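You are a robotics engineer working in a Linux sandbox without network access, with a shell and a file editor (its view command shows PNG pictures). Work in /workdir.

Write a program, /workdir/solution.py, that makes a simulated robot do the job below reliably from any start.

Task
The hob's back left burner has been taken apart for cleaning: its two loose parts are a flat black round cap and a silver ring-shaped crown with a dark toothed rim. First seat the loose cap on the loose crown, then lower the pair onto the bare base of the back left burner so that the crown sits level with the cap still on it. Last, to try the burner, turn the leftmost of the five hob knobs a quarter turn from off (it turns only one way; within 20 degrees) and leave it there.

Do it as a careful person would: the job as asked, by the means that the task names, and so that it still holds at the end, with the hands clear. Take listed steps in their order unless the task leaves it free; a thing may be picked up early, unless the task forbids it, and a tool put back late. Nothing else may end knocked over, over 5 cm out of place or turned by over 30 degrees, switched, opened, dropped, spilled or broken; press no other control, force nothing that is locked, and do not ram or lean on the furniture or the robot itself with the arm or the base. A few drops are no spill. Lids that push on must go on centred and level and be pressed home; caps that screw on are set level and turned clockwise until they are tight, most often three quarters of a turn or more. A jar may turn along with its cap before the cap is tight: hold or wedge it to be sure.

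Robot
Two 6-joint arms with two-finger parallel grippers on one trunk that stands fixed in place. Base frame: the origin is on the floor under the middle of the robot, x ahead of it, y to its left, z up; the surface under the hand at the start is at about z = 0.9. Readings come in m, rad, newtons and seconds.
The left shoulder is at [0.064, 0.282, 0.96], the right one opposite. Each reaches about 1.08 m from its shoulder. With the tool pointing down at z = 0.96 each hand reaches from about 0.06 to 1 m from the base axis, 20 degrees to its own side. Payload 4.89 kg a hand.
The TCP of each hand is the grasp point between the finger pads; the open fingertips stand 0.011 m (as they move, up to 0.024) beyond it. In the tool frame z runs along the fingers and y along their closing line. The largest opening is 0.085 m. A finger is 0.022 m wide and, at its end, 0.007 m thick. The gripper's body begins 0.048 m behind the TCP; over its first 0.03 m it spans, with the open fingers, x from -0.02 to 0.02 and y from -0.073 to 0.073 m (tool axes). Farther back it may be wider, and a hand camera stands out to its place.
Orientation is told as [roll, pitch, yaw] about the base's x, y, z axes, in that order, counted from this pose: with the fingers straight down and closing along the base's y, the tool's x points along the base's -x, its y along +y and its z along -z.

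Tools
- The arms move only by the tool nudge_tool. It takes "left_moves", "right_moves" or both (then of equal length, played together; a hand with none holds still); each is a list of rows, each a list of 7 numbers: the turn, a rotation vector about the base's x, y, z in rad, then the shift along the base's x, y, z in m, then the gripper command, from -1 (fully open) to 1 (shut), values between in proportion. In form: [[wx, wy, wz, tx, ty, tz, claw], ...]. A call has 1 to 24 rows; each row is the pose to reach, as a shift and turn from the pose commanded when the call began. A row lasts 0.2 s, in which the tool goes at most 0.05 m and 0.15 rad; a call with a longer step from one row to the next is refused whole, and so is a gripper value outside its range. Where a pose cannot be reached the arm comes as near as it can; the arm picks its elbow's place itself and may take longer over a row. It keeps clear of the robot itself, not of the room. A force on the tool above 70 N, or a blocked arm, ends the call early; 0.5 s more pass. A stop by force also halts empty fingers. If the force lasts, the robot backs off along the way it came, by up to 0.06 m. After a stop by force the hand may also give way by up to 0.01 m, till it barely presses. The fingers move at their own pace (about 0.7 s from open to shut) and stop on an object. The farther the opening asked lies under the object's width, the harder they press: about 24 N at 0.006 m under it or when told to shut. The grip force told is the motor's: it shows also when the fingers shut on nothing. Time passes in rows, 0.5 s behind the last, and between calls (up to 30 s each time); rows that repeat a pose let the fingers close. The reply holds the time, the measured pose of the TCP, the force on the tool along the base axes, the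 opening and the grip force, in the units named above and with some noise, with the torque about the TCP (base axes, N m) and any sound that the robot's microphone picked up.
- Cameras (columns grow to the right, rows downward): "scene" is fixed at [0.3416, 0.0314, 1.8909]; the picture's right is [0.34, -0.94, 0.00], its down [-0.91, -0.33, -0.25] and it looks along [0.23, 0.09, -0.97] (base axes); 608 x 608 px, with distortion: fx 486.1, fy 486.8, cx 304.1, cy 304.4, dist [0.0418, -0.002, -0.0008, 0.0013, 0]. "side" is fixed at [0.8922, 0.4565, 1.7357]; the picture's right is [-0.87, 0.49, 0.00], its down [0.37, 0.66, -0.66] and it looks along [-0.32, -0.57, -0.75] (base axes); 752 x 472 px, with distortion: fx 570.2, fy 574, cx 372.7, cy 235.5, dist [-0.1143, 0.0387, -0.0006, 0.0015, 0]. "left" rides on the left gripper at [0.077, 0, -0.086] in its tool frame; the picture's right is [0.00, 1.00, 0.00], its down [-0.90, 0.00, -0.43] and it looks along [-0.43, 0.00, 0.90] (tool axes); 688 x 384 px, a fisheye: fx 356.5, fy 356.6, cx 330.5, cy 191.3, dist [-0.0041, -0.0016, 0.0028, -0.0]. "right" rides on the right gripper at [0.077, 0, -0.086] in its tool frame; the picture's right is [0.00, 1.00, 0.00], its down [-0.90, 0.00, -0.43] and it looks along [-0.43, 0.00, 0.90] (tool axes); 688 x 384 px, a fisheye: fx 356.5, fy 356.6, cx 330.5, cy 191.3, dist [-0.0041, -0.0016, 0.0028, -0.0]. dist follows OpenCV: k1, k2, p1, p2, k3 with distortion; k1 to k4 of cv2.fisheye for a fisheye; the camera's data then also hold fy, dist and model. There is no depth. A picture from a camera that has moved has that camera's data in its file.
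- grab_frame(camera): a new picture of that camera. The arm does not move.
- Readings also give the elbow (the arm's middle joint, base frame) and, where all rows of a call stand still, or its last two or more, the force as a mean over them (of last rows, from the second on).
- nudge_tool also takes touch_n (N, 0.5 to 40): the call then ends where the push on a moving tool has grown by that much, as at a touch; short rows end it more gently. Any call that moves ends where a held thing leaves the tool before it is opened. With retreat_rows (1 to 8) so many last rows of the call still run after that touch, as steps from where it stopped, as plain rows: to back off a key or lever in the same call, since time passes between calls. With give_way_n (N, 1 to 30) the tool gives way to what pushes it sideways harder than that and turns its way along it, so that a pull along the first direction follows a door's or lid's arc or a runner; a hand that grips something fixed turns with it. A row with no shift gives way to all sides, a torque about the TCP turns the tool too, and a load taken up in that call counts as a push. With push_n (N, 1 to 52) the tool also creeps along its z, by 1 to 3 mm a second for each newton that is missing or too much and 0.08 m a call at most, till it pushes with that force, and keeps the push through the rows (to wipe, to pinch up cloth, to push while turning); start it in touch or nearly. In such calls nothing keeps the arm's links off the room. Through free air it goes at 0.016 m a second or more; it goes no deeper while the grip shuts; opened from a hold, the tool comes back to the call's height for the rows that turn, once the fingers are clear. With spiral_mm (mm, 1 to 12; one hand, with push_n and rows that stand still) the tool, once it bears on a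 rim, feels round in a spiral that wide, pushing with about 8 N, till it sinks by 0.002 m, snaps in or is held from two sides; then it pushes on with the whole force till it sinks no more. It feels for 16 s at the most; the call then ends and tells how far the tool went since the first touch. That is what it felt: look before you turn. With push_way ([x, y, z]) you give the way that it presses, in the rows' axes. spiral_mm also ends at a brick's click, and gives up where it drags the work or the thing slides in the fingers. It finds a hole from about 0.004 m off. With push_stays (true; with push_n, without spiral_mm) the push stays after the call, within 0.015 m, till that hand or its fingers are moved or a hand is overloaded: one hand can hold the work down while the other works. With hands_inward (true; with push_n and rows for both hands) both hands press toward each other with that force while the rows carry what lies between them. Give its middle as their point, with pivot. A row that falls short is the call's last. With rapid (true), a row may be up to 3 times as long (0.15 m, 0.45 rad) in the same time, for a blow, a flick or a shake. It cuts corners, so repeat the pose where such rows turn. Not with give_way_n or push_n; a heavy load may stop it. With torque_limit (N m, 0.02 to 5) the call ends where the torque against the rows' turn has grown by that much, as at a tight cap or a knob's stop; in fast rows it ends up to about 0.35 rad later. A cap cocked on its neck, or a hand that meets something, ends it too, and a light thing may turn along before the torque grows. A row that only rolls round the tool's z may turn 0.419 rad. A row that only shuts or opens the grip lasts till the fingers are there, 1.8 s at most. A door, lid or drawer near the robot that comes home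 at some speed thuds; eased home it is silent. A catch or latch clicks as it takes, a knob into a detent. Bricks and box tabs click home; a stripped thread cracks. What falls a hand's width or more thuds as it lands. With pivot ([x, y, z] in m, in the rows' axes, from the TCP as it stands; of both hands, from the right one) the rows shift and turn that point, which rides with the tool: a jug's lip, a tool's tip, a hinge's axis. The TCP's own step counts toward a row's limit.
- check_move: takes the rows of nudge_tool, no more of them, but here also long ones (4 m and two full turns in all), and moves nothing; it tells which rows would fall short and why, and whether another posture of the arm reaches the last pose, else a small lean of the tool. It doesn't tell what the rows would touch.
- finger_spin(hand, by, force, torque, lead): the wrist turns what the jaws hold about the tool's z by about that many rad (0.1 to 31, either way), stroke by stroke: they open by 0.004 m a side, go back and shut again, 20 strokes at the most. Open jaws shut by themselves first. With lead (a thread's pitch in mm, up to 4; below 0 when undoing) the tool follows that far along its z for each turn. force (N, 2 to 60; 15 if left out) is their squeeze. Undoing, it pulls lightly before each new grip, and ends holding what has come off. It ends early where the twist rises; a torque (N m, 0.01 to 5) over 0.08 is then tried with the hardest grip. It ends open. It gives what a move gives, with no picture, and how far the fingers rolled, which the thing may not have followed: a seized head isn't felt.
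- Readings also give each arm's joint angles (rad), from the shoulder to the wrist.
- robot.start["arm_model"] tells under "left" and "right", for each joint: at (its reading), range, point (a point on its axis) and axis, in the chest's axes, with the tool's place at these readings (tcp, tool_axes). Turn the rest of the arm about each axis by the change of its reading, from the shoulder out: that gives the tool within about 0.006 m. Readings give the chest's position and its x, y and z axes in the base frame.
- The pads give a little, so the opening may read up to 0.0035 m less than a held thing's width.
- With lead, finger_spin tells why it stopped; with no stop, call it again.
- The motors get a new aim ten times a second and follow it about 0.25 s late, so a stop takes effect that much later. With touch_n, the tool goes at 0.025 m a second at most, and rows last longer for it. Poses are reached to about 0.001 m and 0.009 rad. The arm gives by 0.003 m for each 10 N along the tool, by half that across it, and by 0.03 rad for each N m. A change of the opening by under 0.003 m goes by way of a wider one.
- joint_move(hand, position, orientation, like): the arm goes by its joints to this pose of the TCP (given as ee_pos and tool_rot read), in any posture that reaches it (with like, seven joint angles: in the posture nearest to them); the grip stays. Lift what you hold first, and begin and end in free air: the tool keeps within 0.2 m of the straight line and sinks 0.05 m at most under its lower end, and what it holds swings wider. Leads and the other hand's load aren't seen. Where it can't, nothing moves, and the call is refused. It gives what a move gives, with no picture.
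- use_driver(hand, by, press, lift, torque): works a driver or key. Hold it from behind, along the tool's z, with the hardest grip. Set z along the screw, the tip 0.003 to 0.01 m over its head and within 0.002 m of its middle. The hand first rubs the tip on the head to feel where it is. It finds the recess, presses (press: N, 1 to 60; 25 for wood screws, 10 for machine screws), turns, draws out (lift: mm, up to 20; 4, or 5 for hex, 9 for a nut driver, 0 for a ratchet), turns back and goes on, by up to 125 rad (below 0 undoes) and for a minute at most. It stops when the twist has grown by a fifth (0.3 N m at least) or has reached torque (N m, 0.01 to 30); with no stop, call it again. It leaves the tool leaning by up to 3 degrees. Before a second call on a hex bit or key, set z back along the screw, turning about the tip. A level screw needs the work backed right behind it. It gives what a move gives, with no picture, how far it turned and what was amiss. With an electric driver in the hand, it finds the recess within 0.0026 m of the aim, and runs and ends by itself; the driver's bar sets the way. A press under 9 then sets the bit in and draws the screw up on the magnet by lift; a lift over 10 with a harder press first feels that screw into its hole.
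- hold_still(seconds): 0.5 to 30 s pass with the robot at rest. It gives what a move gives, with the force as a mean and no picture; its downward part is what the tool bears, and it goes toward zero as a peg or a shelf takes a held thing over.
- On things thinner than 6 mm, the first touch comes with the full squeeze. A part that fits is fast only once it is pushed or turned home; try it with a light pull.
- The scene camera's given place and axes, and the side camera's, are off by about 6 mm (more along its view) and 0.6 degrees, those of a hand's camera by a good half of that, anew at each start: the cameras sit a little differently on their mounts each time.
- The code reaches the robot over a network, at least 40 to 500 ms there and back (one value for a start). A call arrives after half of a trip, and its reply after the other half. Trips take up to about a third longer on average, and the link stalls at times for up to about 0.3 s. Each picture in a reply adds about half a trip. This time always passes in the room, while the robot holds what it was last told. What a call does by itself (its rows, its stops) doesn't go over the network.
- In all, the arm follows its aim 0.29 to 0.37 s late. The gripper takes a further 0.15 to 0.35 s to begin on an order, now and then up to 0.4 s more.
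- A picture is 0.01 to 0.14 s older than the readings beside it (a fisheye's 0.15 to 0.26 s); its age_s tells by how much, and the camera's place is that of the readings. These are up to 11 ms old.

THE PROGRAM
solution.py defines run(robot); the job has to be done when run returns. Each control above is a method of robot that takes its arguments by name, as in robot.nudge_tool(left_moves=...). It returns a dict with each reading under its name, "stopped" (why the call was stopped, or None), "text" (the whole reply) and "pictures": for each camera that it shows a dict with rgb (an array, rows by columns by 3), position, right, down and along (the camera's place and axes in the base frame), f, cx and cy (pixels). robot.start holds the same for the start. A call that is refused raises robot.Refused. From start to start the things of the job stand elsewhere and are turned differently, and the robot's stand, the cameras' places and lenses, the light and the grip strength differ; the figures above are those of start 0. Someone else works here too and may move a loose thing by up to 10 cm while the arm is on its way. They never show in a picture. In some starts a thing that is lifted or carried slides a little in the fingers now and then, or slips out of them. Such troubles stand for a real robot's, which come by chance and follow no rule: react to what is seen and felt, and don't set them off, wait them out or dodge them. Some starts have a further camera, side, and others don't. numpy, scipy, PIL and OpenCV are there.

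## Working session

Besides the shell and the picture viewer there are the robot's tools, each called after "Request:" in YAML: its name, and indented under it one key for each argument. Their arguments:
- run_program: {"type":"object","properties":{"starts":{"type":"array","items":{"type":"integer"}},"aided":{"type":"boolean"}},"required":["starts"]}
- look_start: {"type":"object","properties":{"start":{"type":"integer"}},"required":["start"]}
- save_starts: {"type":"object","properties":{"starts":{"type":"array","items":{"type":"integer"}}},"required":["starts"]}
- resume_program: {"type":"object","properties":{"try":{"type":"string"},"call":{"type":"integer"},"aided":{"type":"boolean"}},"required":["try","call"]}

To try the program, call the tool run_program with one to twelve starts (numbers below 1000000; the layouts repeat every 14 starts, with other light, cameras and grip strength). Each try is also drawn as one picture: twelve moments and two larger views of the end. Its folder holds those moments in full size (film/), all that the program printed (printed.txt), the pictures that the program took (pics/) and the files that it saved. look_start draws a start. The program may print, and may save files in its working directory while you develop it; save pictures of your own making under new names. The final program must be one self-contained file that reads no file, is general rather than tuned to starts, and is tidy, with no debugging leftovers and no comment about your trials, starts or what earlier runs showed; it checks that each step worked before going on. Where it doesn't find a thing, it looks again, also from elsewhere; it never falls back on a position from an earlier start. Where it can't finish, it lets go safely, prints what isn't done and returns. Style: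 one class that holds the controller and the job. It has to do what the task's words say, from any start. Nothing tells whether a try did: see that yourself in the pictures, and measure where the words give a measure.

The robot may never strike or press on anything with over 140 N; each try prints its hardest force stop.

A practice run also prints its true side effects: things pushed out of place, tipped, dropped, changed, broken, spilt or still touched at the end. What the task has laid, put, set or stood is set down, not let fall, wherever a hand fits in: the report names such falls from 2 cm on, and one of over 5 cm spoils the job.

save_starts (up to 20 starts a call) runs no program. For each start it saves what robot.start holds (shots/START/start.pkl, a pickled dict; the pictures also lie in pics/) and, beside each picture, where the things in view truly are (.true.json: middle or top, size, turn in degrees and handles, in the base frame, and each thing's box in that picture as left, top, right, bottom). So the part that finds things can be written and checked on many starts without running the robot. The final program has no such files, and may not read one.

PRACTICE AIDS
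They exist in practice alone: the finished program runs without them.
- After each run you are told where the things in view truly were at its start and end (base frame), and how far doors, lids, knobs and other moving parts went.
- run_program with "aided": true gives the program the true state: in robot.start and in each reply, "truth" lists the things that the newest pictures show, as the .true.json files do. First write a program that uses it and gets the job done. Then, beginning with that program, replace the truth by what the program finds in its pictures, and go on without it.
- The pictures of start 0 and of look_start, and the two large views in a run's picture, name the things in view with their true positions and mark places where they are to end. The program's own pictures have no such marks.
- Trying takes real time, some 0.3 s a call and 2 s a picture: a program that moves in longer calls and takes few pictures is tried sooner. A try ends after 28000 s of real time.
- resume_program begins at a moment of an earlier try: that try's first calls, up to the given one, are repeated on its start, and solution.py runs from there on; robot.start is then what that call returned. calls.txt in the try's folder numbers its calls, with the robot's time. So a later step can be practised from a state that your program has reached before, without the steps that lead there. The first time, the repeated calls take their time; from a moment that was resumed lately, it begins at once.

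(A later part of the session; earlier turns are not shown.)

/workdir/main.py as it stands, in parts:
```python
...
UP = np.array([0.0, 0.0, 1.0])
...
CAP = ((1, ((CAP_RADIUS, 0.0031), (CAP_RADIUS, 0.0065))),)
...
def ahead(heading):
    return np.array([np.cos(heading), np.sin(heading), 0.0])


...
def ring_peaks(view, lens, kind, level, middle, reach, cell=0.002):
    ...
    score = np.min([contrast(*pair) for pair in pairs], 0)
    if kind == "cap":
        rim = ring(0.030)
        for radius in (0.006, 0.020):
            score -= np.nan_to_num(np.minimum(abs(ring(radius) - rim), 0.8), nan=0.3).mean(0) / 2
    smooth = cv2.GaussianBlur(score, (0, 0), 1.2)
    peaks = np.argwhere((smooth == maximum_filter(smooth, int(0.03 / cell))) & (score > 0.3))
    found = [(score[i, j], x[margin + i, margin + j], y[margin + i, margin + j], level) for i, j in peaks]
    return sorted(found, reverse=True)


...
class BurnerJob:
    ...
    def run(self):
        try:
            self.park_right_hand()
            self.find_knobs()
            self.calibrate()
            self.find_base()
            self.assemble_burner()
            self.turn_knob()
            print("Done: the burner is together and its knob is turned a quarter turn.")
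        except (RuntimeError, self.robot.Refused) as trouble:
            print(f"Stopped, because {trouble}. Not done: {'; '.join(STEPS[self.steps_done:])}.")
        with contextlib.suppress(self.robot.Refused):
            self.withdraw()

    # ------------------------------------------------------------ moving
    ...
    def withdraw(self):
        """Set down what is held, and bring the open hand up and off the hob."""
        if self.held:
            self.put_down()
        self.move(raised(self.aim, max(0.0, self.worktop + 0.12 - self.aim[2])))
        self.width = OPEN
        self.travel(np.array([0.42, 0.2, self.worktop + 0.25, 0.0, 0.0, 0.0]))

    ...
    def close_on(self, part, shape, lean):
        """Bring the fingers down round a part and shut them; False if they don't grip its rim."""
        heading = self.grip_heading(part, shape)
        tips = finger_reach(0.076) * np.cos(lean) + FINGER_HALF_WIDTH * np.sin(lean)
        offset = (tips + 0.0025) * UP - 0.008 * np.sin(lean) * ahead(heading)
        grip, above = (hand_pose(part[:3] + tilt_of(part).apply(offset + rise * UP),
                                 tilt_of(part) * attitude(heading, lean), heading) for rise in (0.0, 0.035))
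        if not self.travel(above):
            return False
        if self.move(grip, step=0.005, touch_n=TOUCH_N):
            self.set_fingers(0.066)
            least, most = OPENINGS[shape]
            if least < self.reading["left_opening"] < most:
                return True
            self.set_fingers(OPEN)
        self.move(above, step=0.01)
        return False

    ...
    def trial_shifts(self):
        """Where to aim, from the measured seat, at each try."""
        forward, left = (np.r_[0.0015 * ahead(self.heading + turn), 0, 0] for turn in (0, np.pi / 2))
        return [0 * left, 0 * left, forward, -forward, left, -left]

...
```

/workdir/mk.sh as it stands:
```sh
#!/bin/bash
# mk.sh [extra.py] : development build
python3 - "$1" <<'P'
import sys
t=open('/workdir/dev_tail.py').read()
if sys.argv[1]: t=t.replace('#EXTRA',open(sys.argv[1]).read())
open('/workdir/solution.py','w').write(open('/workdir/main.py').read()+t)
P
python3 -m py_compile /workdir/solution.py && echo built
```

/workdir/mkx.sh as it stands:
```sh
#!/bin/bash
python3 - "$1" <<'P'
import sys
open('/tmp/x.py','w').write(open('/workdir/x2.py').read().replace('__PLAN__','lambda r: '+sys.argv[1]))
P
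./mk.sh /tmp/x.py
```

```bash
cd /workdir && python3 - <<'E'
import re
for run,skip in (('017_start233',1),('017_start222',1)):
    L=open(f'runs/{run}/log.txt').read().split('\n')
    idx=[i for i,l in enumerate(L) if 'FORCE found CAP' in l][skip:skip+3]
    print(run)
    for i in idx:
        print(' ',L[i][15:60]); k=0
        for l in L[i+1:]:
            m=re.search(r'goal \[(.*?)\] err \[(.*?)\] op (\S+) gf (\S+) F (\[.*?\])(.*)',l)
            if m:
                k+=1
                g=[float(x) for x in m[1].split()]
                if k in (2,3): print('     goal',g[:3],'deg',[round(x*57.3) for x in g[3:]],'err',m[2].split(),'op',m[3],'gf',m[4],'F',m[5],m[6][:30])
            if l.startswith('< pick_up'): break
E
```

```text
017_start233
  CAP 0.3745 0.0437 0.9076 t(15.3 -1.4) // cap 
     goal [0.374, 0.0392, 0.924] deg [4, -15, 71] err ['0.7', '0.1', '-0.2'] op 0.0852 gf 0.0 F [0.3, -0.2, -0.1]  
     goal [0.3742, 0.0392, 0.924] deg [4, -15, 71] err ['0.4', '-0.', '0.2'] op 0.0665 gf 0.1 F [-0.3, -0.6, 1.7]  
  CAP 0.3723 0.0446 0.9074 t(14.3 -1.2) // cap 
     goal [0.3719, 0.0404, 0.9239] deg [8, -12, 53] err ['0.1', '0.2', '0.6'] op 0.0851 gf 0.1 F [0.7, -0.5, -0.5]  
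     goal [0.372, 0.0404, 0.924] deg [8, -12, 53] err ['-0.1', '0.2', '0.6'] op 0.0661 gf 0.1 F [-0.5, 0.2, 1.1]  
  CAP 0.3694 0.0461 0.9073 t(14.1 -2.7) // cap 
     goal [0.3686, 0.042, 0.9238] deg [8, -12, 44] err ['-0.3', '0.3', '0.1'] op 0.085 gf 0.1 F [-0.1, 0.8, 1.0]  
     goal [0.3685, 0.0421, 0.9238] deg [8, -12, 44] err ['-0.2', '0.2', '0.5'] op 0.0663 gf 0.5 F [-1.2, -0.3, 2.5]  
017_start222
  CAP 0.4489 0.1054 0.9124 t(22.6 -3.2) // cap 
     goal [0.448, 0.0989, 0.9281] deg [4, -22, 71] err ['-0.3', '0.7', '-0.2'] op 0.0855 gf 0.1 F [0.6, -0.2, 0.3]  
     goal [0.4479, 0.099, 0.9281] deg [4, -22, 71] err ['-0.2', '0.5', '0.'] op 0.075 gf 26.2 F [-0.4, 0.7, 0.1]  
  CAP 0.4469 0.0936 0.9109 t(20.2 -1.9) // cap 
     goal [0.4464, 0.0877, 0.9269] deg [5, -20, 71] err ['-0.5', '-0.6', '0.1'] op 0.085 gf 0.1 F [0.0, 0.2, -0.2]  
     goal [0.4463, 0.0876, 0.9269] deg [5, -20, 71] err ['-0.4', '-0.6', '0.5'] op 0.0666 gf 0.7 F [0.3, -1.0, 1.0]  
  CAP 0.4443 0.0938 0.9107 t(19.5 -2.8) // cap 
     goal [0.4435, 0.0881, 0.9267] deg [3, 20, -90] err ['0.8', '0.', '0.1'] op 0.0852 gf 0.1 F [-0.3, -0.3, 0.6]  
     goal [0.4437, 0.0881, 0.9267] deg [3, 20, -90] err ['0.8', '-0.2', '1.1'] op 0.0666 gf 1.3 F [0.2, -0.3, 2.3]  
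```

```bash
cd /workdir && python3 - <<'E'
s=open('main.py').read()
def rep(a,b):
    global s
    assert s.count(a)==1,(s.count(a),a)
    s=s.replace(a,b)
rep('''        offset = (tips + 0.0025) * UP - 0.008 * np.sin(lean) * ahead(heading)
''','''        # The fingertips end just over the part's underside; deeper on the thin rim of a leaning cap.
        clearance = 0.0025 - (0.012 * np.linalg.norm(part[3:]) if shape is CAP else 0.0)
        offset = (tips + clearance) * UP - 0.008 * np.sin(lean) * ahead(heading)
''')
open('main.py','w').write(s)
E
./mkx.sh '[("drop CAP",r.uniform(.06,.07)),("drop CAP",r.uniform(.04,.06)),("drop CAP",r.uniform(.025,.045)),("drop CAP",r.uniform(.05,.068))]'
```

```text
built
```

Request:
run_program:
  starts: [233,222,243]
  aided: true

```text
start 233: the program ran to its end; ended at 449 s after 278 calls; force stops 0; side effects: none; picture: runs/018_start233/film.png
truly, at the start (base frame, m): medium burner cap middle [0.34, -0.012, 0.904], turned -2.0 degrees; back left burner crown top [0.4, 0.1, 0.916], turned -90.0 degrees; medium burner crown middle [0.4, 0.1, 0.908], turned -90.0 degrees; back left burner knob middle [0.519, -0.053, 0.916], turned to 0.0 degrees (shut 0.0, open 150.0); middle burner knob middle [0.519, -0.185, 0.916], turned to 0.0 degrees (shut 0.0, open 150.0); front right burner knob middle [0.519, -0.251, 0.916], turned to 0.0 degrees (shut 0.0, open 150.0); front left burner knob middle [0.519, -0.119, 0.916], turned to 0.0 degrees (shut 0.0, open 150.0); back right burner knob middle [0.519, -0.317, 0.916], turned to 0.0 degrees (shut 0.0, open 150.0); striped tea towel middle [0.616, 0.28, 0.911]; small saucepan middle [0.688, -0.195, 0.996], turned -176.0 degrees; small burner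 cap middle [0.649, 0.018, 0.935], turned -90.0 degrees; egg middle [0.755, -0.148, 0.975], turned 42.0 degrees; small burner crown middle [0.649, 0.018, 0.926], turned -90.0 degrees
truly, at the end (base frame, m): medium burner cap middle [0.855, 0.026, 0.935], turned -1.0 degrees; back left burner crown top [0.855, 0.026, 0.934], turned -92.0 degrees; medium burner crown middle [0.855, 0.026, 0.926], turned -92.0 degrees; back left burner knob middle [0.519, -0.053, 0.916], turned to 0.0 degrees (shut 0.0, open 150.0); striped tea towel middle [0.616, 0.28, 0.911]; small burner cap middle [0.649, 0.018, 0.935], turned -90.0 degrees; small burner crown middle [0.649, 0.018, 0.926], turned -90.0 degrees; front left burner knob middle [0.519, -0.119, 0.916], turned to 0.0 degrees (shut 0.0, open 150.0)
truly, parts that move: back left burner knob turns from 0 (shut) to 150 (open) degrees: 0 at the start, 0 to 0 on the way, 0 at the end; middle burner knob turns from 0 (shut) to 150 (open) degrees: 0 at the start, 0 to 0 on the way, 0 at the end; front right burner knob turns from 0 (shut) to 150 (open) degrees: 0 at the start, 0 to 0 on the way, 0 at the end; front left burner knob turns from 0 (shut) to 150 (open) degrees: 0 at the start, 0 to 0 on the way, 0 at the end; back right burner knob turns from 0 (shut) to 150 (open) degrees: 0 at the start, 0 to 0 on the way, 0 at the end; pepper grinder head turns from 0 (shut) to 360 (open) degrees: 0 at the start, 0 to 0 on the way, 0 at the end; salt grinder head turns from 0 (shut) to 360 (open) degrees: -0 at the start, -0 to -0 on the way, -0 at the end; top wide unit pan drawer slides from 0 (shut) to 660 (open) mm: 0 at the start, 0 to 0 on the way, 0 at the end
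Done: the burner is together and its knob is turned a quarter turn.

start 222: the program ran to its end; ended at 591 s after 368 calls; force stops 0; side effects: none; picture: runs/018_start222/film.png
truly, at the start (base frame, m): medium burner cap middle [0.373, -0.105, 0.904], turned -121.0 degrees; back left burner crown top [0.45, 0.15, 0.916], turned -90.0 degrees; medium burner crown middle [0.45, 0.15, 0.908], turned -90.0 degrees; back left burner knob middle [0.569, -0.003, 0.916], turned to 0.0 degrees (shut 0.0, open 150.0); back right burner knob middle [0.569, -0.267, 0.916], turned to 0.0 degrees (shut 0.0, open 150.0); front right burner knob middle [0.569, -0.201, 0.916], turned to 0.0 degrees (shut 0.0, open 150.0); middle burner knob middle [0.569, -0.135, 0.916], turned to 0.0 degrees (shut 0.0, open 150.0); front left burner knob middle [0.569, -0.069, 0.916], turned to 0.0 degrees (shut 0.0, open 150.0); small saucepan middle [0.739, -0.145, 0.996], turned -176.0 degrees; egg middle [0.824, -0.165, 0.975], turned 148.0 degrees; egg middle [0.805, -0.098, 0.975], turned 42.0 degrees; wok burner cap middle [0.803, -0.136, 0.932], turned -90.0 degrees; right pan support middle [0.807, -0.343, 0.927], turned -90.0 degrees; wok burner crown middle [0.803, -0.136, 0.924], turned -90.0 degrees; centre pan support middle [0.807, -0.135, 0.927], turned -90.0 degrees; small burner cap middle [0.699, 0.068, 0.935], turned -90.0 degrees
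truly, at the end (base frame, m): medium burner cap middle [0.904, 0.076, 0.935], turned -101.0 degrees; back left burner crown top [0.904, 0.076, 0.934], turned -91.0 degrees; medium burner crown middle [0.904, 0.076, 0.926], turned -91.0 degrees; back left burner knob middle [0.569, -0.003, 0.916], turned to 0.0 degrees (shut 0.0, open 150.0); striped tea towel middle [0.666, 0.33, 0.911]; small burner cap middle [0.699, 0.068, 0.935], turned -90.0 degrees; small burner crown middle [0.699, 0.068, 0.926], turned -90.0 degrees; front left burner knob middle [0.569, -0.069, 0.916], turned to 0.0 degrees (shut 0.0, open 150.0); middle burner knob middle [0.569, -0.135, 0.916], turned to 0.0 degrees (shut 0.0, open 150.0)
truly, parts that move: back left burner knob turns from 0 (shut) to 150 (open) degrees: 0 at the start, 0 to 0 on the way, 0 at the end; back right burner knob turns from 0 (shut) to 150 (open) degrees: 0 at the start, 0 to 0 on the way, 0 at the end; front right burner knob turns from 0 (shut) to 150 (open) degrees: 0 at the start, 0 to 0 on the way, 0 at the end; middle burner knob turns from 0 (shut) to 150 (open) degrees: 0 at the start, 0 to 0 on the way, 0 at the end; front left burner knob turns from 0 (shut) to 150 (open) degrees: 0 at the start, 0 to 0 on the way, 0 at the end; pepper grinder head turns from 0 (shut) to 360 (open) degrees: 0 at the start, 0 to 0 on the way, 0 at the end; salt grinder head turns from 0 (shut) to 360 (open) degrees: -0 at the start, -0 to -0 on the way, -0 at the end; top wide unit pan drawer slides from 0 (shut) to 660 (open) mm: 0 at the start, 0 to 0 on the way, 0 at the end
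Done: the burner is together and its knob is turned a quarter turn.

start 243: the program ran to its end; ended at 530 s after 292 calls; force stops 0; side effects: none; picture: runs/018_start243/film.png
truly, at the start (base frame, m): medium burner cap middle [0.521, -0.069, 0.904], turned -7.0 degrees; back left burner crown top [0.5, 0.15, 0.916], turned -90.0 degrees; medium burner crown middle [0.5, 0.15, 0.908], turned -90.0 degrees; back left burner knob middle [0.619, -0.003, 0.916], turned to 0.0 degrees (shut 0.0, open 150.0); middle burner knob middle [0.619, -0.135, 0.916], turned to 0.0 degrees (shut 0.0, open 150.0); front left burner knob middle [0.619, -0.069, 0.916], turned to 0.0 degrees (shut 0.0, open 150.0); front right burner knob middle [0.619, -0.201, 0.916], turned to 0.0 degrees (shut 0.0, open 150.0); back right burner knob middle [0.619, -0.267, 0.916], turned to 0.0 degrees (shut 0.0, open 150.0); small burner cap middle [0.748, 0.068, 0.935], turned -90.0 degrees
truly, at the end (base frame, m): medium burner cap middle [0.954, 0.075, 0.935], turned -97.0 degrees; back left burner crown top [0.954, 0.076, 0.934], turned -95.0 degrees; medium burner crown middle [0.954, 0.076, 0.926], turned -95.0 degrees; back left burner knob middle [0.619, -0.003, 0.916], turned to 0.0 degrees (shut 0.0, open 150.0); striped tea towel middle [0.716, 0.33, 0.911]; front left burner knob middle [0.619, -0.069, 0.916], turned to 0.0 degrees (shut 0.0, open 150.0); small burner cap middle [0.748, 0.068, 0.935], turned -90.0 degrees; small burner crown middle [0.748, 0.069, 0.926], turned -90.0 degrees; top narrow unit drawer middle [0.64, 0.325, 0.778], slid to 0.0 (shut 0.0, open 0.66)
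truly, parts that move: back left burner knob turns from 0 (shut) to 150 (open) degrees: 0 at the start, 0 to 0 on the way, 0 at the end; middle burner knob turns from 0 (shut) to 150 (open) degrees: 0 at the start, 0 to 0 on the way, 0 at the end; front left burner knob turns from 0 (shut) to 150 (open) degrees: 0 at the start, 0 to 0 on the way, 0 at the end; front right burner knob turns from 0 (shut) to 150 (open) degrees: 0 at the start, 0 to 0 on the way, 0 at the end; back right burner knob turns from 0 (shut) to 150 (open) degrees: 0 at the start, 0 to 0 on the way, 0 at the end; top narrow unit drawer slides from 0 (shut) to 660 (open) mm: 0 at the start, 0 to 0 on the way, 0 at the end; second narrow unit drawer slides from 0 (shut) to 660 (open) mm: 0 at the start, 0 to 0 on the way, 0 at the end; top wide unit pan drawer slides from 0 (shut) to 660 (open) mm: 0 at the start, 0 to 0 on the way, 0 at the end
Done: the burner is together and its knob is turned a quarter turn.
```

```bash
cd /workdir && for s in 233 222 243; do echo -n "$s: "; grep -E "FORCE|< pick_up False|held thing" runs/018_start$s/log.txt | sed -E 's/.*FORCE found (CAP|PAIR) ([0-9.]{4})[0-9]* (-?[0-9.]{4})[0-9]* ([0-9.]{5})[0-9]* t\(([-0-9]*)\.[0-9] ([-0-9]*).*/\1(\2,\3,\4 t\5,\6)/; s/.*FORCE (drop.*)/{\1}/; s/< pick_up False/miss/; s/.*held thing.*/SLIP/' | tr '\n' ' '; echo; done; python3 - <<'E'
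import re,glob,numpy as np
for f in sorted(glob.glob('/workdir/runs/01[5678]_*/log.txt')):
    F=[np.linalg.norm(eval(m)) for m in re.findall(r' F (\[.*?\])',open(f).read())]
    print(f.split('/')[3],round(max(F),1),end=' | ')
E
```

```text
233: CAP(0.33,-0.01,0.900 t0,0) {drop CAP at 69} CAP(0.37,0.04,0.907 t13,-1) CAP(0.39,-0.09,0.900 t0,0) {drop CAP at 46} CAP(0.41,0.05,0.910 t19,5) CAP(0.39,-0.08,0.900 t0,0) {drop CAP at 43} CAP(0.41,0.05,0.911 t21,7) CAP(0.39,-0.09,0.900 t0,0) {drop CAP at 61} CAP(0.40,0.02,0.900 t0,0) PAIR(0.40,0.10,0.900 t0,0) PAIR(0.85,0.02,0.917 t-0,-0) 
222: CAP(0.37,-0.10,0.900 t0,0) {drop CAP at 66} CAP(0.43,0.08,0.907 t14,-0) CAP(0.44,-0.04,0.900 t0,0) {drop CAP at 59} CAP(0.45,0.08,0.906 t11,2) SLIP CAP(0.46,0.04,0.900 t0,0) {drop CAP at 41} CAP(0.46,0.10,0.910 t18,5) CAP(0.45,-0.02,0.900 t0,0) SLIP CAP(0.45,0.07,0.900 t0,0) SLIP CAP(0.44,0.06,0.900 t0,0) {drop CAP at 66} CAP(0.45,0.09,0.906 t11,3) CAP(0.44,-0.04,0.900 t0,0) SLIP CAP(0.44,0.08,0.900 t0,0) PAIR(0.44,0.16,0.900 t0,0) PAIR(0.90,0.07,0.918 t-0,0) 
243: CAP(0.51,-0.06,0.899 t0,0) {drop CAP at 62} CAP(0.51,0.09,0.905 t11,3) CAP(0.49,-0.03,0.899 t0,0) {drop CAP at 54} CAP(0.50,0.10,0.910 t19,8) CAP(0.49,-0.03,0.899 t0,0) {drop CAP at 30} CAP(0.51,0.10,0.909 t18,5) miss CAP(0.51,0.10,0.909 t18,5) CAP(0.49,-0.03,0.899 t0,0) {drop CAP at 62} CAP(0.50,0.08,0.899 t0,0) PAIR(0.49,0.16,0.899 t0,0) PAIR(0.95,0.07,0.917 t-0,0) 
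015_start200 4.8 | 015_start201 2.4 | 015_start202 2.5 | 015_start203 5.3 | 015_start204 7.7 | 015_start205 2.8 | 015_start206 8.4 | 015_start207 3.1 | 015_start208 5.7 | 015_start209 4.8 | 016_start210 2.7 | 016_start211 2.9 | 016_start212 2.0 | 017_start222 2.9 | 017_start226 2.7 | 017_start229 3.1 | 017_start233 2.8 | 018_start222 2.3 | 018_start233 2.3 | 018_start243 2.5 | 
```

```bash
cd /workdir && python3 - <<'E'
s=open('main.py').read()
def rep(a,b):
    global s
    assert s.count(a)==1,(s.count(a),a)
    s=s.replace(a,b)
rep('''        with contextlib.suppress(self.robot.Refused):
            self.withdraw()
''','''        finally:
            with contextlib.suppress(self.robot.Refused):
                self.withdraw()
''')
rep('''    return sorted(found, reverse=True)
''','''    return sorted(found, reverse=True)
''')
open('main.py','w').write(s)
import ast,re
t=ast.parse(s)
names=[n.name for n in ast.walk(t) if isinstance(n,(ast.FunctionDef,ast.ClassDef))]+[x.id for n in t.body if isinstance(n,ast.Assign) for x in n.targets]+[a.asname or a.name for n in t.body if isinstance(n,(ast.Import,ast.ImportFrom)) for a in n.names]
print('used once only:',[n for n in names if len(re.findall(r'\b'+n+r'\b',s))<2])
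print('classes',[n.name for n in ast.walk(t) if isinstance(n,ast.ClassDef)],'longest',max(map(len,s.split('\n'))))
E
grep -nE "open\(|truth|pickle|imread|imwrite|start [0-9]|trial|debug|TODO" main.py; grep -n "#" main.py | grep -v -- "-----" | cut -c1-150; cp main.py solution.py; md5sum solution.py
```

```text
used once only: ['__init__']
classes ['BurnerJob'] longest 112
786:    def trial_shifts(self):
819:        for shift in self.trial_shifts():
849:        for shift in self.trial_shifts():
24:FULL_LEAN = 0.5         # with this lean the hand reaches the back of the hob
27:CAP_RISE = 0.0133       # the seated cap's underside over the crown's
28:BASE_RISE = 0.017       # the burner base's top over the worktop
29:KNOB_TOP = 0.035        # the top of a knob's bar over the worktop
30:CARRY_HEIGHT = 0.033    # a carried part's underside over the worktop
32:# A shape is made of outlines. An outline is (sign, circles): the hull of its circles, darker
33:# inside than outside for sign 1. A circle is (radius, height).
41:# The least and the most opening of a good grip. A pair has to be held by the crown, not by its cap.
44:# Ring patterns: (height over the thing's pose, pairs of a darker and a lighter radius).
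52:# How far a fit may be expected to move each of a pose's five numbers.
56:# The same for the camera's error: its shift, its turn, and the edges' bias in pixels.
388:        self.heading = 0.0      # from the hob's front to its back
391:        self.last_seen = {}     # where to look first for the cap and the crown
392:        self.spots = []         # places on the worktop where a part may be set aside
394:        self.misses = 0         # failed grips in a row
438:            # Short moves end nearest to their aim, so they show how far the reckoning has drifted.
621:                # A pair that lies askew on the hob shows less of its outline.
676:        # The fingertips end just over the part's underside; deeper on the thin rim of a leaning cap.
694:        # A part that tilts toward the robot must not add to the lean, or the camera meets the hob.
704:        # One picture tells height and tilt with a bias, so only changes from this one count later.
802:                # The crown can't be gripped under this cap: take the cap off and begin again.
845:            # With so upright a grip the base is out of reach: set the pair flat for a new one.
3007dd9f6543f1f59ac87f3b0eff814a  solution.py
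```

```bash
cd /workdir && sed -i 's/trial_shifts/aim_shifts/; s/Where to aim, from the measured seat, at each try\./Where to aim, from the measured seat, each time the part is lowered./' main.py && python3 -m py_compile main.py && cp main.py solution.py && cp main.py my/main_v3.py && md5sum solution.py
```

```text
a561a6bd635de024ebbdbc6e7ef1242c  solution.py
```

Request:
run_program:
  starts: [1400,1401,1402,1403,1404,1405,1406]

```text
start 1400: the program ran to its end; ended at 212 s after 115 calls; force stops 0; side effects: none; picture: runs/019_start1400/film.png
truly, at the start (base frame, m): medium burner cap middle [0.469, -0.058, 0.904], turned 27.0 degrees; back left burner crown top [0.45, 0.1, 0.916], turned -90.0 degrees; medium burner crown middle [0.45, 0.1, 0.908], turned -90.0 degrees; back left burner knob middle [0.569, -0.053, 0.916], turned to 0.0 degrees (shut 0.0, open 150.0); striped tea towel middle [0.666, 0.28, 0.911]; middle burner knob middle [0.569, -0.185, 0.916], turned to 0.0 degrees (shut 0.0, open 150.0); front left burner knob middle [0.569, -0.119, 0.916], turned to 0.0 degrees (shut 0.0, open 150.0); small burner cap middle [0.698, 0.018, 0.935], turned -90.0 degrees; front right burner knob middle [0.569, -0.251, 0.916], turned to 0.0 degrees (shut 0.0, open 150.0); small burner crown middle [0.698, 0.019, 0.926], turned -90.0 degrees; back right burner knob middle [0.569, -0.317, 0.916], turned to 0.0 degrees (shut 0.0, open 150.0); top narrow unit drawer middle [0.59, 0.275, 0.778], slid to 0.0 (shut 0.0, open 0.66); kitchen timer dial middle [0.865, 0.305, 0.948], turned to 0.0 degrees (shut 0.0, open 355.0); small saucepan middle [0.739, -0.194, 0.996], turned -175.0 degrees; kitchen timer middle [0.865, 0.305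, 0.917], turned -75.0 degrees; egg middle [0.805, -0.148, 0.975], turned 42.0 degrees
truly, at the end (base frame, m): medium burner cap middle [0.904, 0.026, 0.935], turned 27.0 degrees; back left burner crown top [0.905, 0.026, 0.934], turned -90.0 degrees; medium burner crown middle [0.905, 0.026, 0.926], turned -90.0 degrees; back left burner knob middle [0.569, -0.053, 0.916], turned to 89.8 degrees (shut 0.0, open 150.0); striped tea towel middle [0.666, 0.28, 0.911]; small burner cap middle [0.698, 0.018, 0.935], turned -90.0 degrees; small burner crown middle [0.698, 0.019, 0.926], turned -90.0 degrees; top narrow unit drawer middle [0.59, 0.275, 0.778], slid to 0.0 (shut 0.0, open 0.66); front left burner knob middle [0.569, -0.119, 0.916], turned to 0.0 degrees (shut 0.0, open 150.0)
truly, parts that move: back left burner knob turns from 0 (shut) to 150 (open) degrees: 0 at the start, 0 to 89.8 on the way, 89.8 at the end; middle burner knob turns from 0 (shut) to 150 (open) degrees: 0 at the start, 0 to 0 on the way, 0 at the end; front left burner knob turns from 0 (shut) to 150 (open) degrees: 0 at the start, 0 to 0 on the way, 0 at the end; front right burner knob turns from 0 (shut) to 150 (open) degrees: 0 at the start, 0 to 0 on the way, 0 at the end; back right burner knob turns from 0 (shut) to 150 (open) degrees: 0 at the start, 0 to 0 on the way, 0 at the end; top narrow unit drawer slides from 0 (shut) to 660 (open) mm: 0 at the start, 0 to 0 on the way, 0 at the end; kitchen timer dial turns from 0 (shut) to 355 (open) degrees: 0 at the start, 0 to 0 on the way, 0 at the end; pepper grinder head turns from 0 (shut) to 360 (open) degrees: 0 at the start, 0 to 0 on the way, 0 at the end
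Done: the burner is together and its knob is turned a quarter turn.

start 1401: the program ran to its end; ended at 247 s after 131 calls; force stops 0; side effects: none; picture: runs/019_start1401/film.png
truly, at the start (base frame, m): medium burner cap middle [0.418, -0.118, 0.904], turned -145.0 degrees; back left burner crown top [0.45, 0.05, 0.916], turned -90.0 degrees; medium burner crown middle [0.45, 0.05, 0.908], turned -90.0 degrees; back left burner knob middle [0.569, -0.103, 0.916], turned to 0.0 degrees (shut 0.0, open 150.0); front left burner knob middle [0.569, -0.169, 0.916], turned to 0.0 degrees (shut 0.0, open 150.0); middle burner knob middle [0.569, -0.235, 0.916], turned to 0.0 degrees (shut 0.0, open 150.0); front right burner knob middle [0.569, -0.301, 0.916], turned to 0.0 degrees (shut 0.0, open 150.0); back right burner knob middle [0.569, -0.367, 0.916], turned to 0.0 degrees (shut 0.0, open 150.0); striped tea towel middle [0.666, 0.23, 0.911]; small burner cap middle [0.698, -0.032, 0.935], turned -90.0 degrees; small burner crown middle [0.698, -0.032, 0.926], turned -90.0 degrees
truly, at the end (base frame, m): medium burner cap middle [0.903, -0.023, 0.935], turned -144.0 degrees; back left burner crown top [0.904, -0.024, 0.934], turned -87.0 degrees; medium burner crown middle [0.904, -0.024, 0.926], turned -87.0 degrees; back left burner knob middle [0.569, -0.103, 0.916], turned to 90.4 degrees (shut 0.0, open 150.0); striped tea towel middle [0.666, 0.23, 0.911]; small burner cap middle [0.698, -0.032, 0.935], turned -90.0 degrees; left pan support middle [0.38, 0.555, 0.922], turned 0.0 degrees; small burner crown middle [0.698, -0.032, 0.926], turned -90.0 degrees
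truly, parts that move: back left burner knob turns from 0 (shut) to 150 (open) degrees: 0 at the start, 0 to 90.4 on the way, 90.4 at the end; front left burner knob turns from 0 (shut) to 150 (open) degrees: 0 at the start, 0 to 0 on the way, 0 at the end; middle burner knob turns from 0 (shut) to 150 (open) degrees: 0 at the start, 0 to 0 on the way, 0 at the end; front right burner knob turns from 0 (shut) to 150 (open) degrees: 0 at the start, 0 to 0 on the way, 0 at the end; back right burner knob turns from 0 (shut) to 150 (open) degrees: 0 at the start, 0 to 0 on the way, 0 at the end; second narrow unit drawer slides from 0 (shut) to 660 (open) mm: 0 at the start, 0 to 0 on the way, 0 at the end; pepper grinder head turns from 0 (shut) to 360 (open) degrees: 0 at the start, 0 to 0 on the way, 0 at the end; salt grinder head turns from 0 (shut) to 360 (open) degrees: -0 at the start, -0 to -0 on the way, -0 at the end
Done: the burner is together and its knob is turned a quarter turn.

start 1402: the program ran to its end; ended at 351 s after 186 calls; force stops 0; side effects: none; picture: runs/019_start1402/film.png
truly, at the start (base frame, m): medium burner cap middle [0.486, -0.014, 0.904], turned -83.0 degrees; back left burner crown top [0.45, 0.15, 0.916], turned -90.0 degrees; medium burner crown middle [0.45, 0.15, 0.908], turned -90.0 degrees; back left burner knob middle [0.569, -0.003, 0.916], turned to 0.0 degrees (shut 0.0, open 150.0); middle burner knob middle [0.569, -0.135, 0.916], turned to 0.0 degrees (shut 0.0, open 150.0); front left burner knob middle [0.569, -0.069, 0.916], turned to 0.0 degrees (shut 0.0, open 150.0); front right burner knob middle [0.569, -0.201, 0.916], turned to 0.0 degrees (shut 0.0, open 150.0); back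 right burner knob middle [0.569, -0.267, 0.916], turned to 0.0 degrees (shut 0.0, open 150.0); small saucepan middle [0.739, -0.144, 0.996], turned -175.0 degrees; small burner cap middle [0.698, 0.068, 0.935], turned -90.0 degrees; small burner crown middle [0.698, 0.069, 0.926], turned -90.0 degrees; egg middle [0.805, -0.098, 0.975], turned 42.0 degrees; egg middle [0.824, -0.164, 0.975], turned 148.0 degrees; wok burner cap middle [0.804, -0.136, 0.932], turned -90.0 degrees; wok burner crown middle [0.804, -0.135, 0.924], turned -90.0 degrees; centre pan support middle [0.807, -0.135, 0.927], turned -90.0 degrees
truly, at the end (base frame, m): medium burner cap middle [0.904, 0.078, 0.935], turned -51.0 degrees; back left burner crown top [0.904, 0.077, 0.934], turned -90.0 degrees; medium burner crown middle [0.904, 0.077, 0.926], turned -90.0 degrees; back left burner knob middle [0.569, -0.003, 0.916], turned to 89.6 degrees (shut 0.0, open 150.0); striped tea towel middle [0.666, 0.33, 0.911]; small burner cap middle [0.698, 0.068, 0.935], turned -90.0 degrees; small burner crown middle [0.698, 0.069, 0.926], turned -90.0 degrees; front left burner knob middle [0.569, -0.069, 0.916], turned to 0.0 degrees (shut 0.0, open 150.0); middle burner knob middle [0.569, -0.135, 0.916], turned to 0.0 degrees (shut 0.0, open 150.0)
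truly, parts that move: back left burner knob turns from 0 (shut) to 150 (open) degrees: 0 at the start, 0 to 89.6 on the way, 89.6 at the end; middle burner knob turns from 0 (shut) to 150 (open) degrees: 0 at the start, 0 to 0 on the way, 0 at the end; front left burner knob turns from 0 (shut) to 150 (open) degrees: 0 at the start, 0 to 0 on the way, 0 at the end; front right burner knob turns from 0 (shut) to 150 (open) degrees: 0 at the start, 0 to 0 on the way, 0 at the end; back right burner knob turns from 0 (shut) to 150 (open) degrees: 0 at the start, 0 to 0 on the way, 0 at the end; pepper grinder head turns from 0 (shut) to 360 (open) degrees: 0 at the start, 0 to 0 on the way, 0 at the end; salt grinder head turns from 0 (shut) to 360 (open) degrees: -0 at the start, -0 to -0 on the way, -0 at the end; kitchen timer dial turns from 0 (shut) to 355 (open) degrees: 0 at the start, 0 to 0 on the way, 0 at the end
Done: the burner is together and its knob is turned a quarter turn.

start 1403: the program ran to its end; ended at 231 s after 140 calls; force stops 0; side effects: none; picture: runs/019_start1403/film.png
truly, at the start (base frame, m): medium burner cap middle [0.385, -0.034, 0.904], turned -90.0 degrees; back left burner crown top [0.45, 0.1, 0.916], turned -90.0 degrees; medium burner crown middle [0.45, 0.1, 0.908], turned -90.0 degrees; back left burner knob middle [0.569, -0.053, 0.916], turned to 0.0 degrees (shut 0.0, open 150.0); middle burner knob middle [0.569, -0.185, 0.916], turned to 0.0 degrees (shut 0.0, open 150.0); front left burner knob middle [0.569, -0.119, 0.916], turned to 0.0 degrees (shut 0.0, open 150.0); front right burner knob middle [0.569, -0.251, 0.916], turned to 0.0 degrees (shut 0.0, open 150.0); back right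 burner knob middle [0.569, -0.317, 0.916], turned to 0.0 degrees (shut 0.0, open 150.0); striped tea towel middle [0.666, 0.28, 0.911]; small burner cap middle [0.699, 0.018, 0.935], turned -90.0 degrees; small burner crown middle [0.699, 0.018, 0.926], turned -90.0 degrees; small saucepan middle [0.738, -0.195, 0.996], turned -176.0 degrees
truly, at the end (base frame, m): medium burner cap middle [0.902, 0.027, 0.935], turned -94.0 degrees; back left burner crown top [0.904, 0.026, 0.934], turned -95.0 degrees; medium burner crown middle [0.904, 0.026, 0.926], turned -95.0 degrees; back left burner knob middle [0.569, -0.053, 0.916], turned to 90.1 degrees (shut 0.0, open 150.0); striped tea towel middle [0.666, 0.28, 0.911]; small burner cap middle [0.699, 0.018, 0.935], turned -90.0 degrees; small burner crown middle [0.699, 0.018, 0.926], turned -90.0 degrees; top narrow unit drawer middle [0.59, 0.275, 0.778], slid to 0.0 (shut 0.0, open 0.66); front left burner knob middle [0.569, -0.119, 0.916], turned to 0.0 degrees (shut 0.0, open 150.0)
truly, parts that move: back left burner knob turns from 0 (shut) to 150 (open) degrees: 0 at the start, 0 to 90.1 on the way, 90.1 at the end; middle burner knob turns from 0 (shut) to 150 (open) degrees: 0 at the start, 0 to 0 on the way, 0 at the end; front left burner knob turns from 0 (shut) to 150 (open) degrees: 0 at the start, 0 to 0 on the way, 0 at the end; front right burner knob turns from 0 (shut) to 150 (open) degrees: 0 at the start, 0 to 0 on the way, 0 at the end; back right burner knob turns from 0 (shut) to 150 (open) degrees: 0 at the start, 0 to 0 on the way, 0 at the end; top narrow unit drawer slides from 0 (shut) to 660 (open) mm: 0 at the start, 0 to 0 on the way, 0 at the end; second narrow unit drawer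 slides from 0 (shut) to 660 (open) mm: 0 at the start, 0 to 0 on the way, 0 at the end; top wide unit pan drawer slides from 0 (shut) to 660 (open) mm: 0 at the start, 0 to 0 on the way, 0 at the end
Done: the burner is together and its knob is turned a quarter turn.

start 1404: the program ran to its end; ended at 232 s after 123 calls; force stops 0; side effects: none; picture: runs/019_start1404/film.png
truly, at the start (base frame, m): medium burner cap middle [0.409, -0.095, 0.904], turned -90.0 degrees; back left burner crown top [0.45, 0.1, 0.916], turned -90.0 degrees; medium burner crown middle [0.45, 0.1, 0.908], turned -90.0 degrees; back left burner knob middle [0.569, -0.053, 0.916], turned to 0.0 degrees (shut 0.0, open 150.0); striped tea towel middle [0.666, 0.28, 0.911]; middle burner knob middle [0.569, -0.185, 0.916], turned to 0.0 degrees (shut 0.0, open 150.0); front right burner knob middle [0.569, -0.251, 0.916], turned to 0.0 degrees (shut 0.0, open 150.0); front left burner knob middle [0.569, -0.119, 0.916], turned to 0.0 degrees (shut 0.0, open 150.0); back right burner knob middle [0.569, -0.317, 0.916], turned to 0.0 degrees (shut 0.0, open 150.0); small burner cap middle [0.699, 0.018, 0.935], turned -90.0 degrees; small burner crown middle [0.699, 0.018, 0.926], turned -90.0 degrees; top narrow unit drawer middle [0.59, 0.275, 0.778], slid to 0.0 (shut 0.0, open 0.66); kitchen timer dial middle [0.865, 0.305, 0.948], turned to 0.0 degrees (shut 0.0, open 355.0)
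truly, at the end (base frame, m): medium burner cap middle [0.903, 0.026, 0.935], turned -97.0 degrees; back left burner crown top [0.904, 0.025, 0.934], turned -94.0 degrees; medium burner crown middle [0.904, 0.025, 0.926], turned -94.0 degrees; back left burner knob middle [0.569, -0.053, 0.916], turned to 90.5 degrees (shut 0.0, open 150.0); striped tea towel middle [0.666, 0.28, 0.911]; small burner cap middle [0.699, 0.018, 0.935], turned -90.0 degrees; small burner crown middle [0.699, 0.018, 0.926], turned -90.0 degrees; top narrow unit drawer middle [0.59, 0.275, 0.778], slid to 0.0 (shut 0.0, open 0.66); front left burner knob middle [0.569, -0.119, 0.916], turned to 0.0 degrees (shut 0.0, open 150.0)
truly, parts that move: back left burner knob turns from 0 (shut) to 150 (open) degrees: 0 at the start, 0 to 90.5 on the way, 90.5 at the end; middle burner knob turns from 0 (shut) to 150 (open) degrees: 0 at the start, 0 to 0 on the way, 0 at the end; front right burner knob turns from 0 (shut) to 150 (open) degrees: 0 at the start, 0 to 0 on the way, 0 at the end; front left burner knob turns from 0 (shut) to 150 (open) degrees: 0 at the start, 0 to 0 on the way, 0 at the end; back right burner knob turns from 0 (shut) to 150 (open) degrees: 0 at the start, 0 to 0 on the way, 0 at the end; top narrow unit drawer slides from 0 (shut) to 660 (open) mm: 0 at the start, 0 to 0 on the way, 0 at the end; kitchen timer dial turns from 0 (shut) to 355 (open) degrees: 0 at the start, 0 to 0 on the way, 0 at the end; second narrow unit drawer slides from 0 (shut) to 660 (open) mm: 0 at the start, 0 to 0 on the way, 0 at the end
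Done: the burner is together and its knob is turned a quarter turn.

start 1405: the program ran to its end; ended at 295 s after 179 calls; force stops 0; side effects: none; picture: runs/019_start1405/film.png
truly, at the start (base frame, m): medium burner cap middle [0.521, -0.069, 0.904], turned -7.0 degrees; back left burner crown top [0.5, 0.15, 0.916], turned -90.0 degrees; medium burner crown middle [0.5, 0.15, 0.908], turned -90.0 degrees; back left burner knob middle [0.619, -0.003, 0.916], turned to 0.0 degrees (shut 0.0, open 150.0); back right burner knob middle [0.619, -0.267, 0.916], turned to 0.0 degrees (shut 0.0, open 150.0); front right burner knob middle [0.619, -0.201, 0.916], turned to 0.0 degrees (shut 0.0, open 150.0); middle burner knob middle [0.619, -0.135, 0.916], turned to 0.0 degrees (shut 0.0, open 150.0); front left burner knob middle [0.619, -0.069, 0.916], turned to 0.0 degrees (shut 0.0, open 150.0); striped tea towel middle [0.716, 0.33, 0.911]; small saucepan middle [0.789, -0.145, 0.996], turned -176.0 degrees; egg middle [0.874, -0.165, 0.975], turned 148.0 degrees; right pan support middle [0.857, -0.343, 0.927], turned -90.0 degrees; egg middle [0.855, -0.098, 0.975], turned 42.0 degrees; small burner cap middle [0.749, 0.068, 0.935], turned -90.0 degrees; small burner crown middle [0.749, 0.068, 0.926], turned -90.0 degrees; wok burner cap middle [0.853, -0.136, 0.932], turned -90.0 degrees
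truly, at the end (base frame, m): medium burner cap middle [0.953, 0.077, 0.935], turned -24.0 degrees; back left burner crown top [0.954, 0.076, 0.934], turned -89.0 degrees; medium burner crown middle [0.954, 0.076, 0.926], turned -89.0 degrees; back left burner knob middle [0.619, -0.003, 0.916], turned to 89.6 degrees (shut 0.0, open 150.0); striped tea towel middle [0.716, 0.33, 0.911]; front left burner knob middle [0.619, -0.069, 0.916], turned to 0.0 degrees (shut 0.0, open 150.0); small burner cap middle [0.749, 0.068, 0.935], turned -90.0 degrees; small burner crown middle [0.749, 0.068, 0.926], turned -90.0 degrees; top narrow unit drawer middle [0.64, 0.325, 0.778], slid to 0.0 (shut 0.0, open 0.66)
truly, parts that move: back left burner knob turns from 0 (shut) to 150 (open) degrees: 0 at the start, 0 to 89.6 on the way, 89.6 at the end; back right burner knob turns from 0 (shut) to 150 (open) degrees: 0 at the start, 0 to 0 on the way, 0 at the end; front right burner knob turns from 0 (shut) to 150 (open) degrees: 0 at the start, 0 to 0 on the way, 0 at the end; middle burner knob turns from 0 (shut) to 150 (open) degrees: 0 at the start, 0 to 0 on the way, 0 at the end; front left burner knob turns from 0 (shut) to 150 (open) degrees: 0 at the start, 0 to 0 on the way, 0 at the end; pepper grinder head turns from 0 (shut) to 360 (open) degrees: 0 at the start, 0 to 0 on the way, 0 at the end; salt grinder head turns from 0 (shut) to 360 (open) degrees: -0 at the start, -0 to -0 on the way, -0 at the end; kitchen timer dial turns from 0 (shut) to 355 (open) degrees: 0 at the start, 0 to 0 on the way, 0 at the end
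Done: the burner is together and its knob is turned a quarter turn.

start 1406: the program ran to its end; ended at 405 s after 240 calls; force stops 0; side effects: none; picture: runs/019_start1406/film.png
truly, at the start (base frame, m): medium burner cap middle [0.411, -0.028, 0.904], turned -12.0 degrees; back left burner crown top [0.45, 0.15, 0.916], turned -90.0 degrees; medium burner crown middle [0.45, 0.15, 0.908], turned -90.0 degrees; back left burner knob middle [0.569, -0.003, 0.916], turned to 0.0 degrees (shut 0.0, open 150.0); front right burner knob middle [0.569, -0.201, 0.916], turned to 0.0 degrees (shut 0.0, open 150.0); back right burner knob middle [0.569, -0.267, 0.916], turned to 0.0 degrees (shut 0.0, open 150.0); middle burner knob middle [0.569, -0.135, 0.916], turned to 0.0 degrees (shut 0.0, open 150.0); front left burner knob middle [0.569, -0.069, 0.916], turned to 0.0 degrees (shut 0.0, open 150.0); small saucepan middle [0.739, -0.145, 0.996], turned -176.0 degrees; egg middle [0.824, -0.165, 0.975], turned 148.0 degrees; egg middle [0.805, -0.098, 0.975], turned 42.0 degrees; wok burner cap middle [0.803, -0.136, 0.932], turned -90.0 degrees; wok burner crown middle [0.803, -0.136, 0.924], turned -90.0 degrees; centre pan support middle [0.807, -0.135, 0.927], turned -90.0 degrees; right pan support middle [0.807, -0.343, 0.927], turned -90.0 degrees; small burner cap middle [0.699, 0.068, 0.935], turned -90.0 degrees
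truly, at the end (base frame, m): medium burner cap middle [0.904, 0.077, 0.935], turned 35.0 degrees; back left burner crown top [0.904, 0.075, 0.934], turned -86.0 degrees; medium burner crown middle [0.904, 0.075, 0.926], turned -86.0 degrees; back left burner knob middle [0.569, -0.003, 0.916], turned to 90.0 degrees (shut 0.0, open 150.0); striped tea towel middle [0.666, 0.33, 0.911]; small burner cap middle [0.699, 0.068, 0.935], turned -90.0 degrees; small burner crown middle [0.699, 0.068, 0.926], turned -90.0 degrees; front left burner knob middle [0.569, -0.069, 0.916], turned to 0.0 degrees (shut 0.0, open 150.0); middle burner knob middle [0.569, -0.135, 0.916], turned to 0.0 degrees (shut 0.0, open 150.0)
truly, parts that move: back left burner knob turns from 0 (shut) to 150 (open) degrees: 0 at the start, 0 to 90 on the way, 90 at the end; front right burner knob turns from 0 (shut) to 150 (open) degrees: 0 at the start, 0 to 0 on the way, 0 at the end; back right burner knob turns from 0 (shut) to 150 (open) degrees: 0 at the start, 0 to 0 on the way, 0 at the end; middle burner knob turns from 0 (shut) to 150 (open) degrees: 0 at the start, 0 to 0 on the way, 0 at the end; front left burner knob turns from 0 (shut) to 150 (open) degrees: 0 at the start, 0 to 0 on the way, 0 at the end; pepper grinder head turns from 0 (shut) to 360 (open) degrees: 0 at the start, 0 to 0 on the way, 0 at the end; salt grinder head turns from 0 (shut) to 360 (open) degrees: -0 at the start, -0 to -0 on the way, -0 at the end; kitchen timer dial turns from 0 (shut) to 355 (open) degrees: 0 at the start, 0 to 0 on the way, 0 at the end
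Done: the burner is together and its knob is turned a quarter turn.
```

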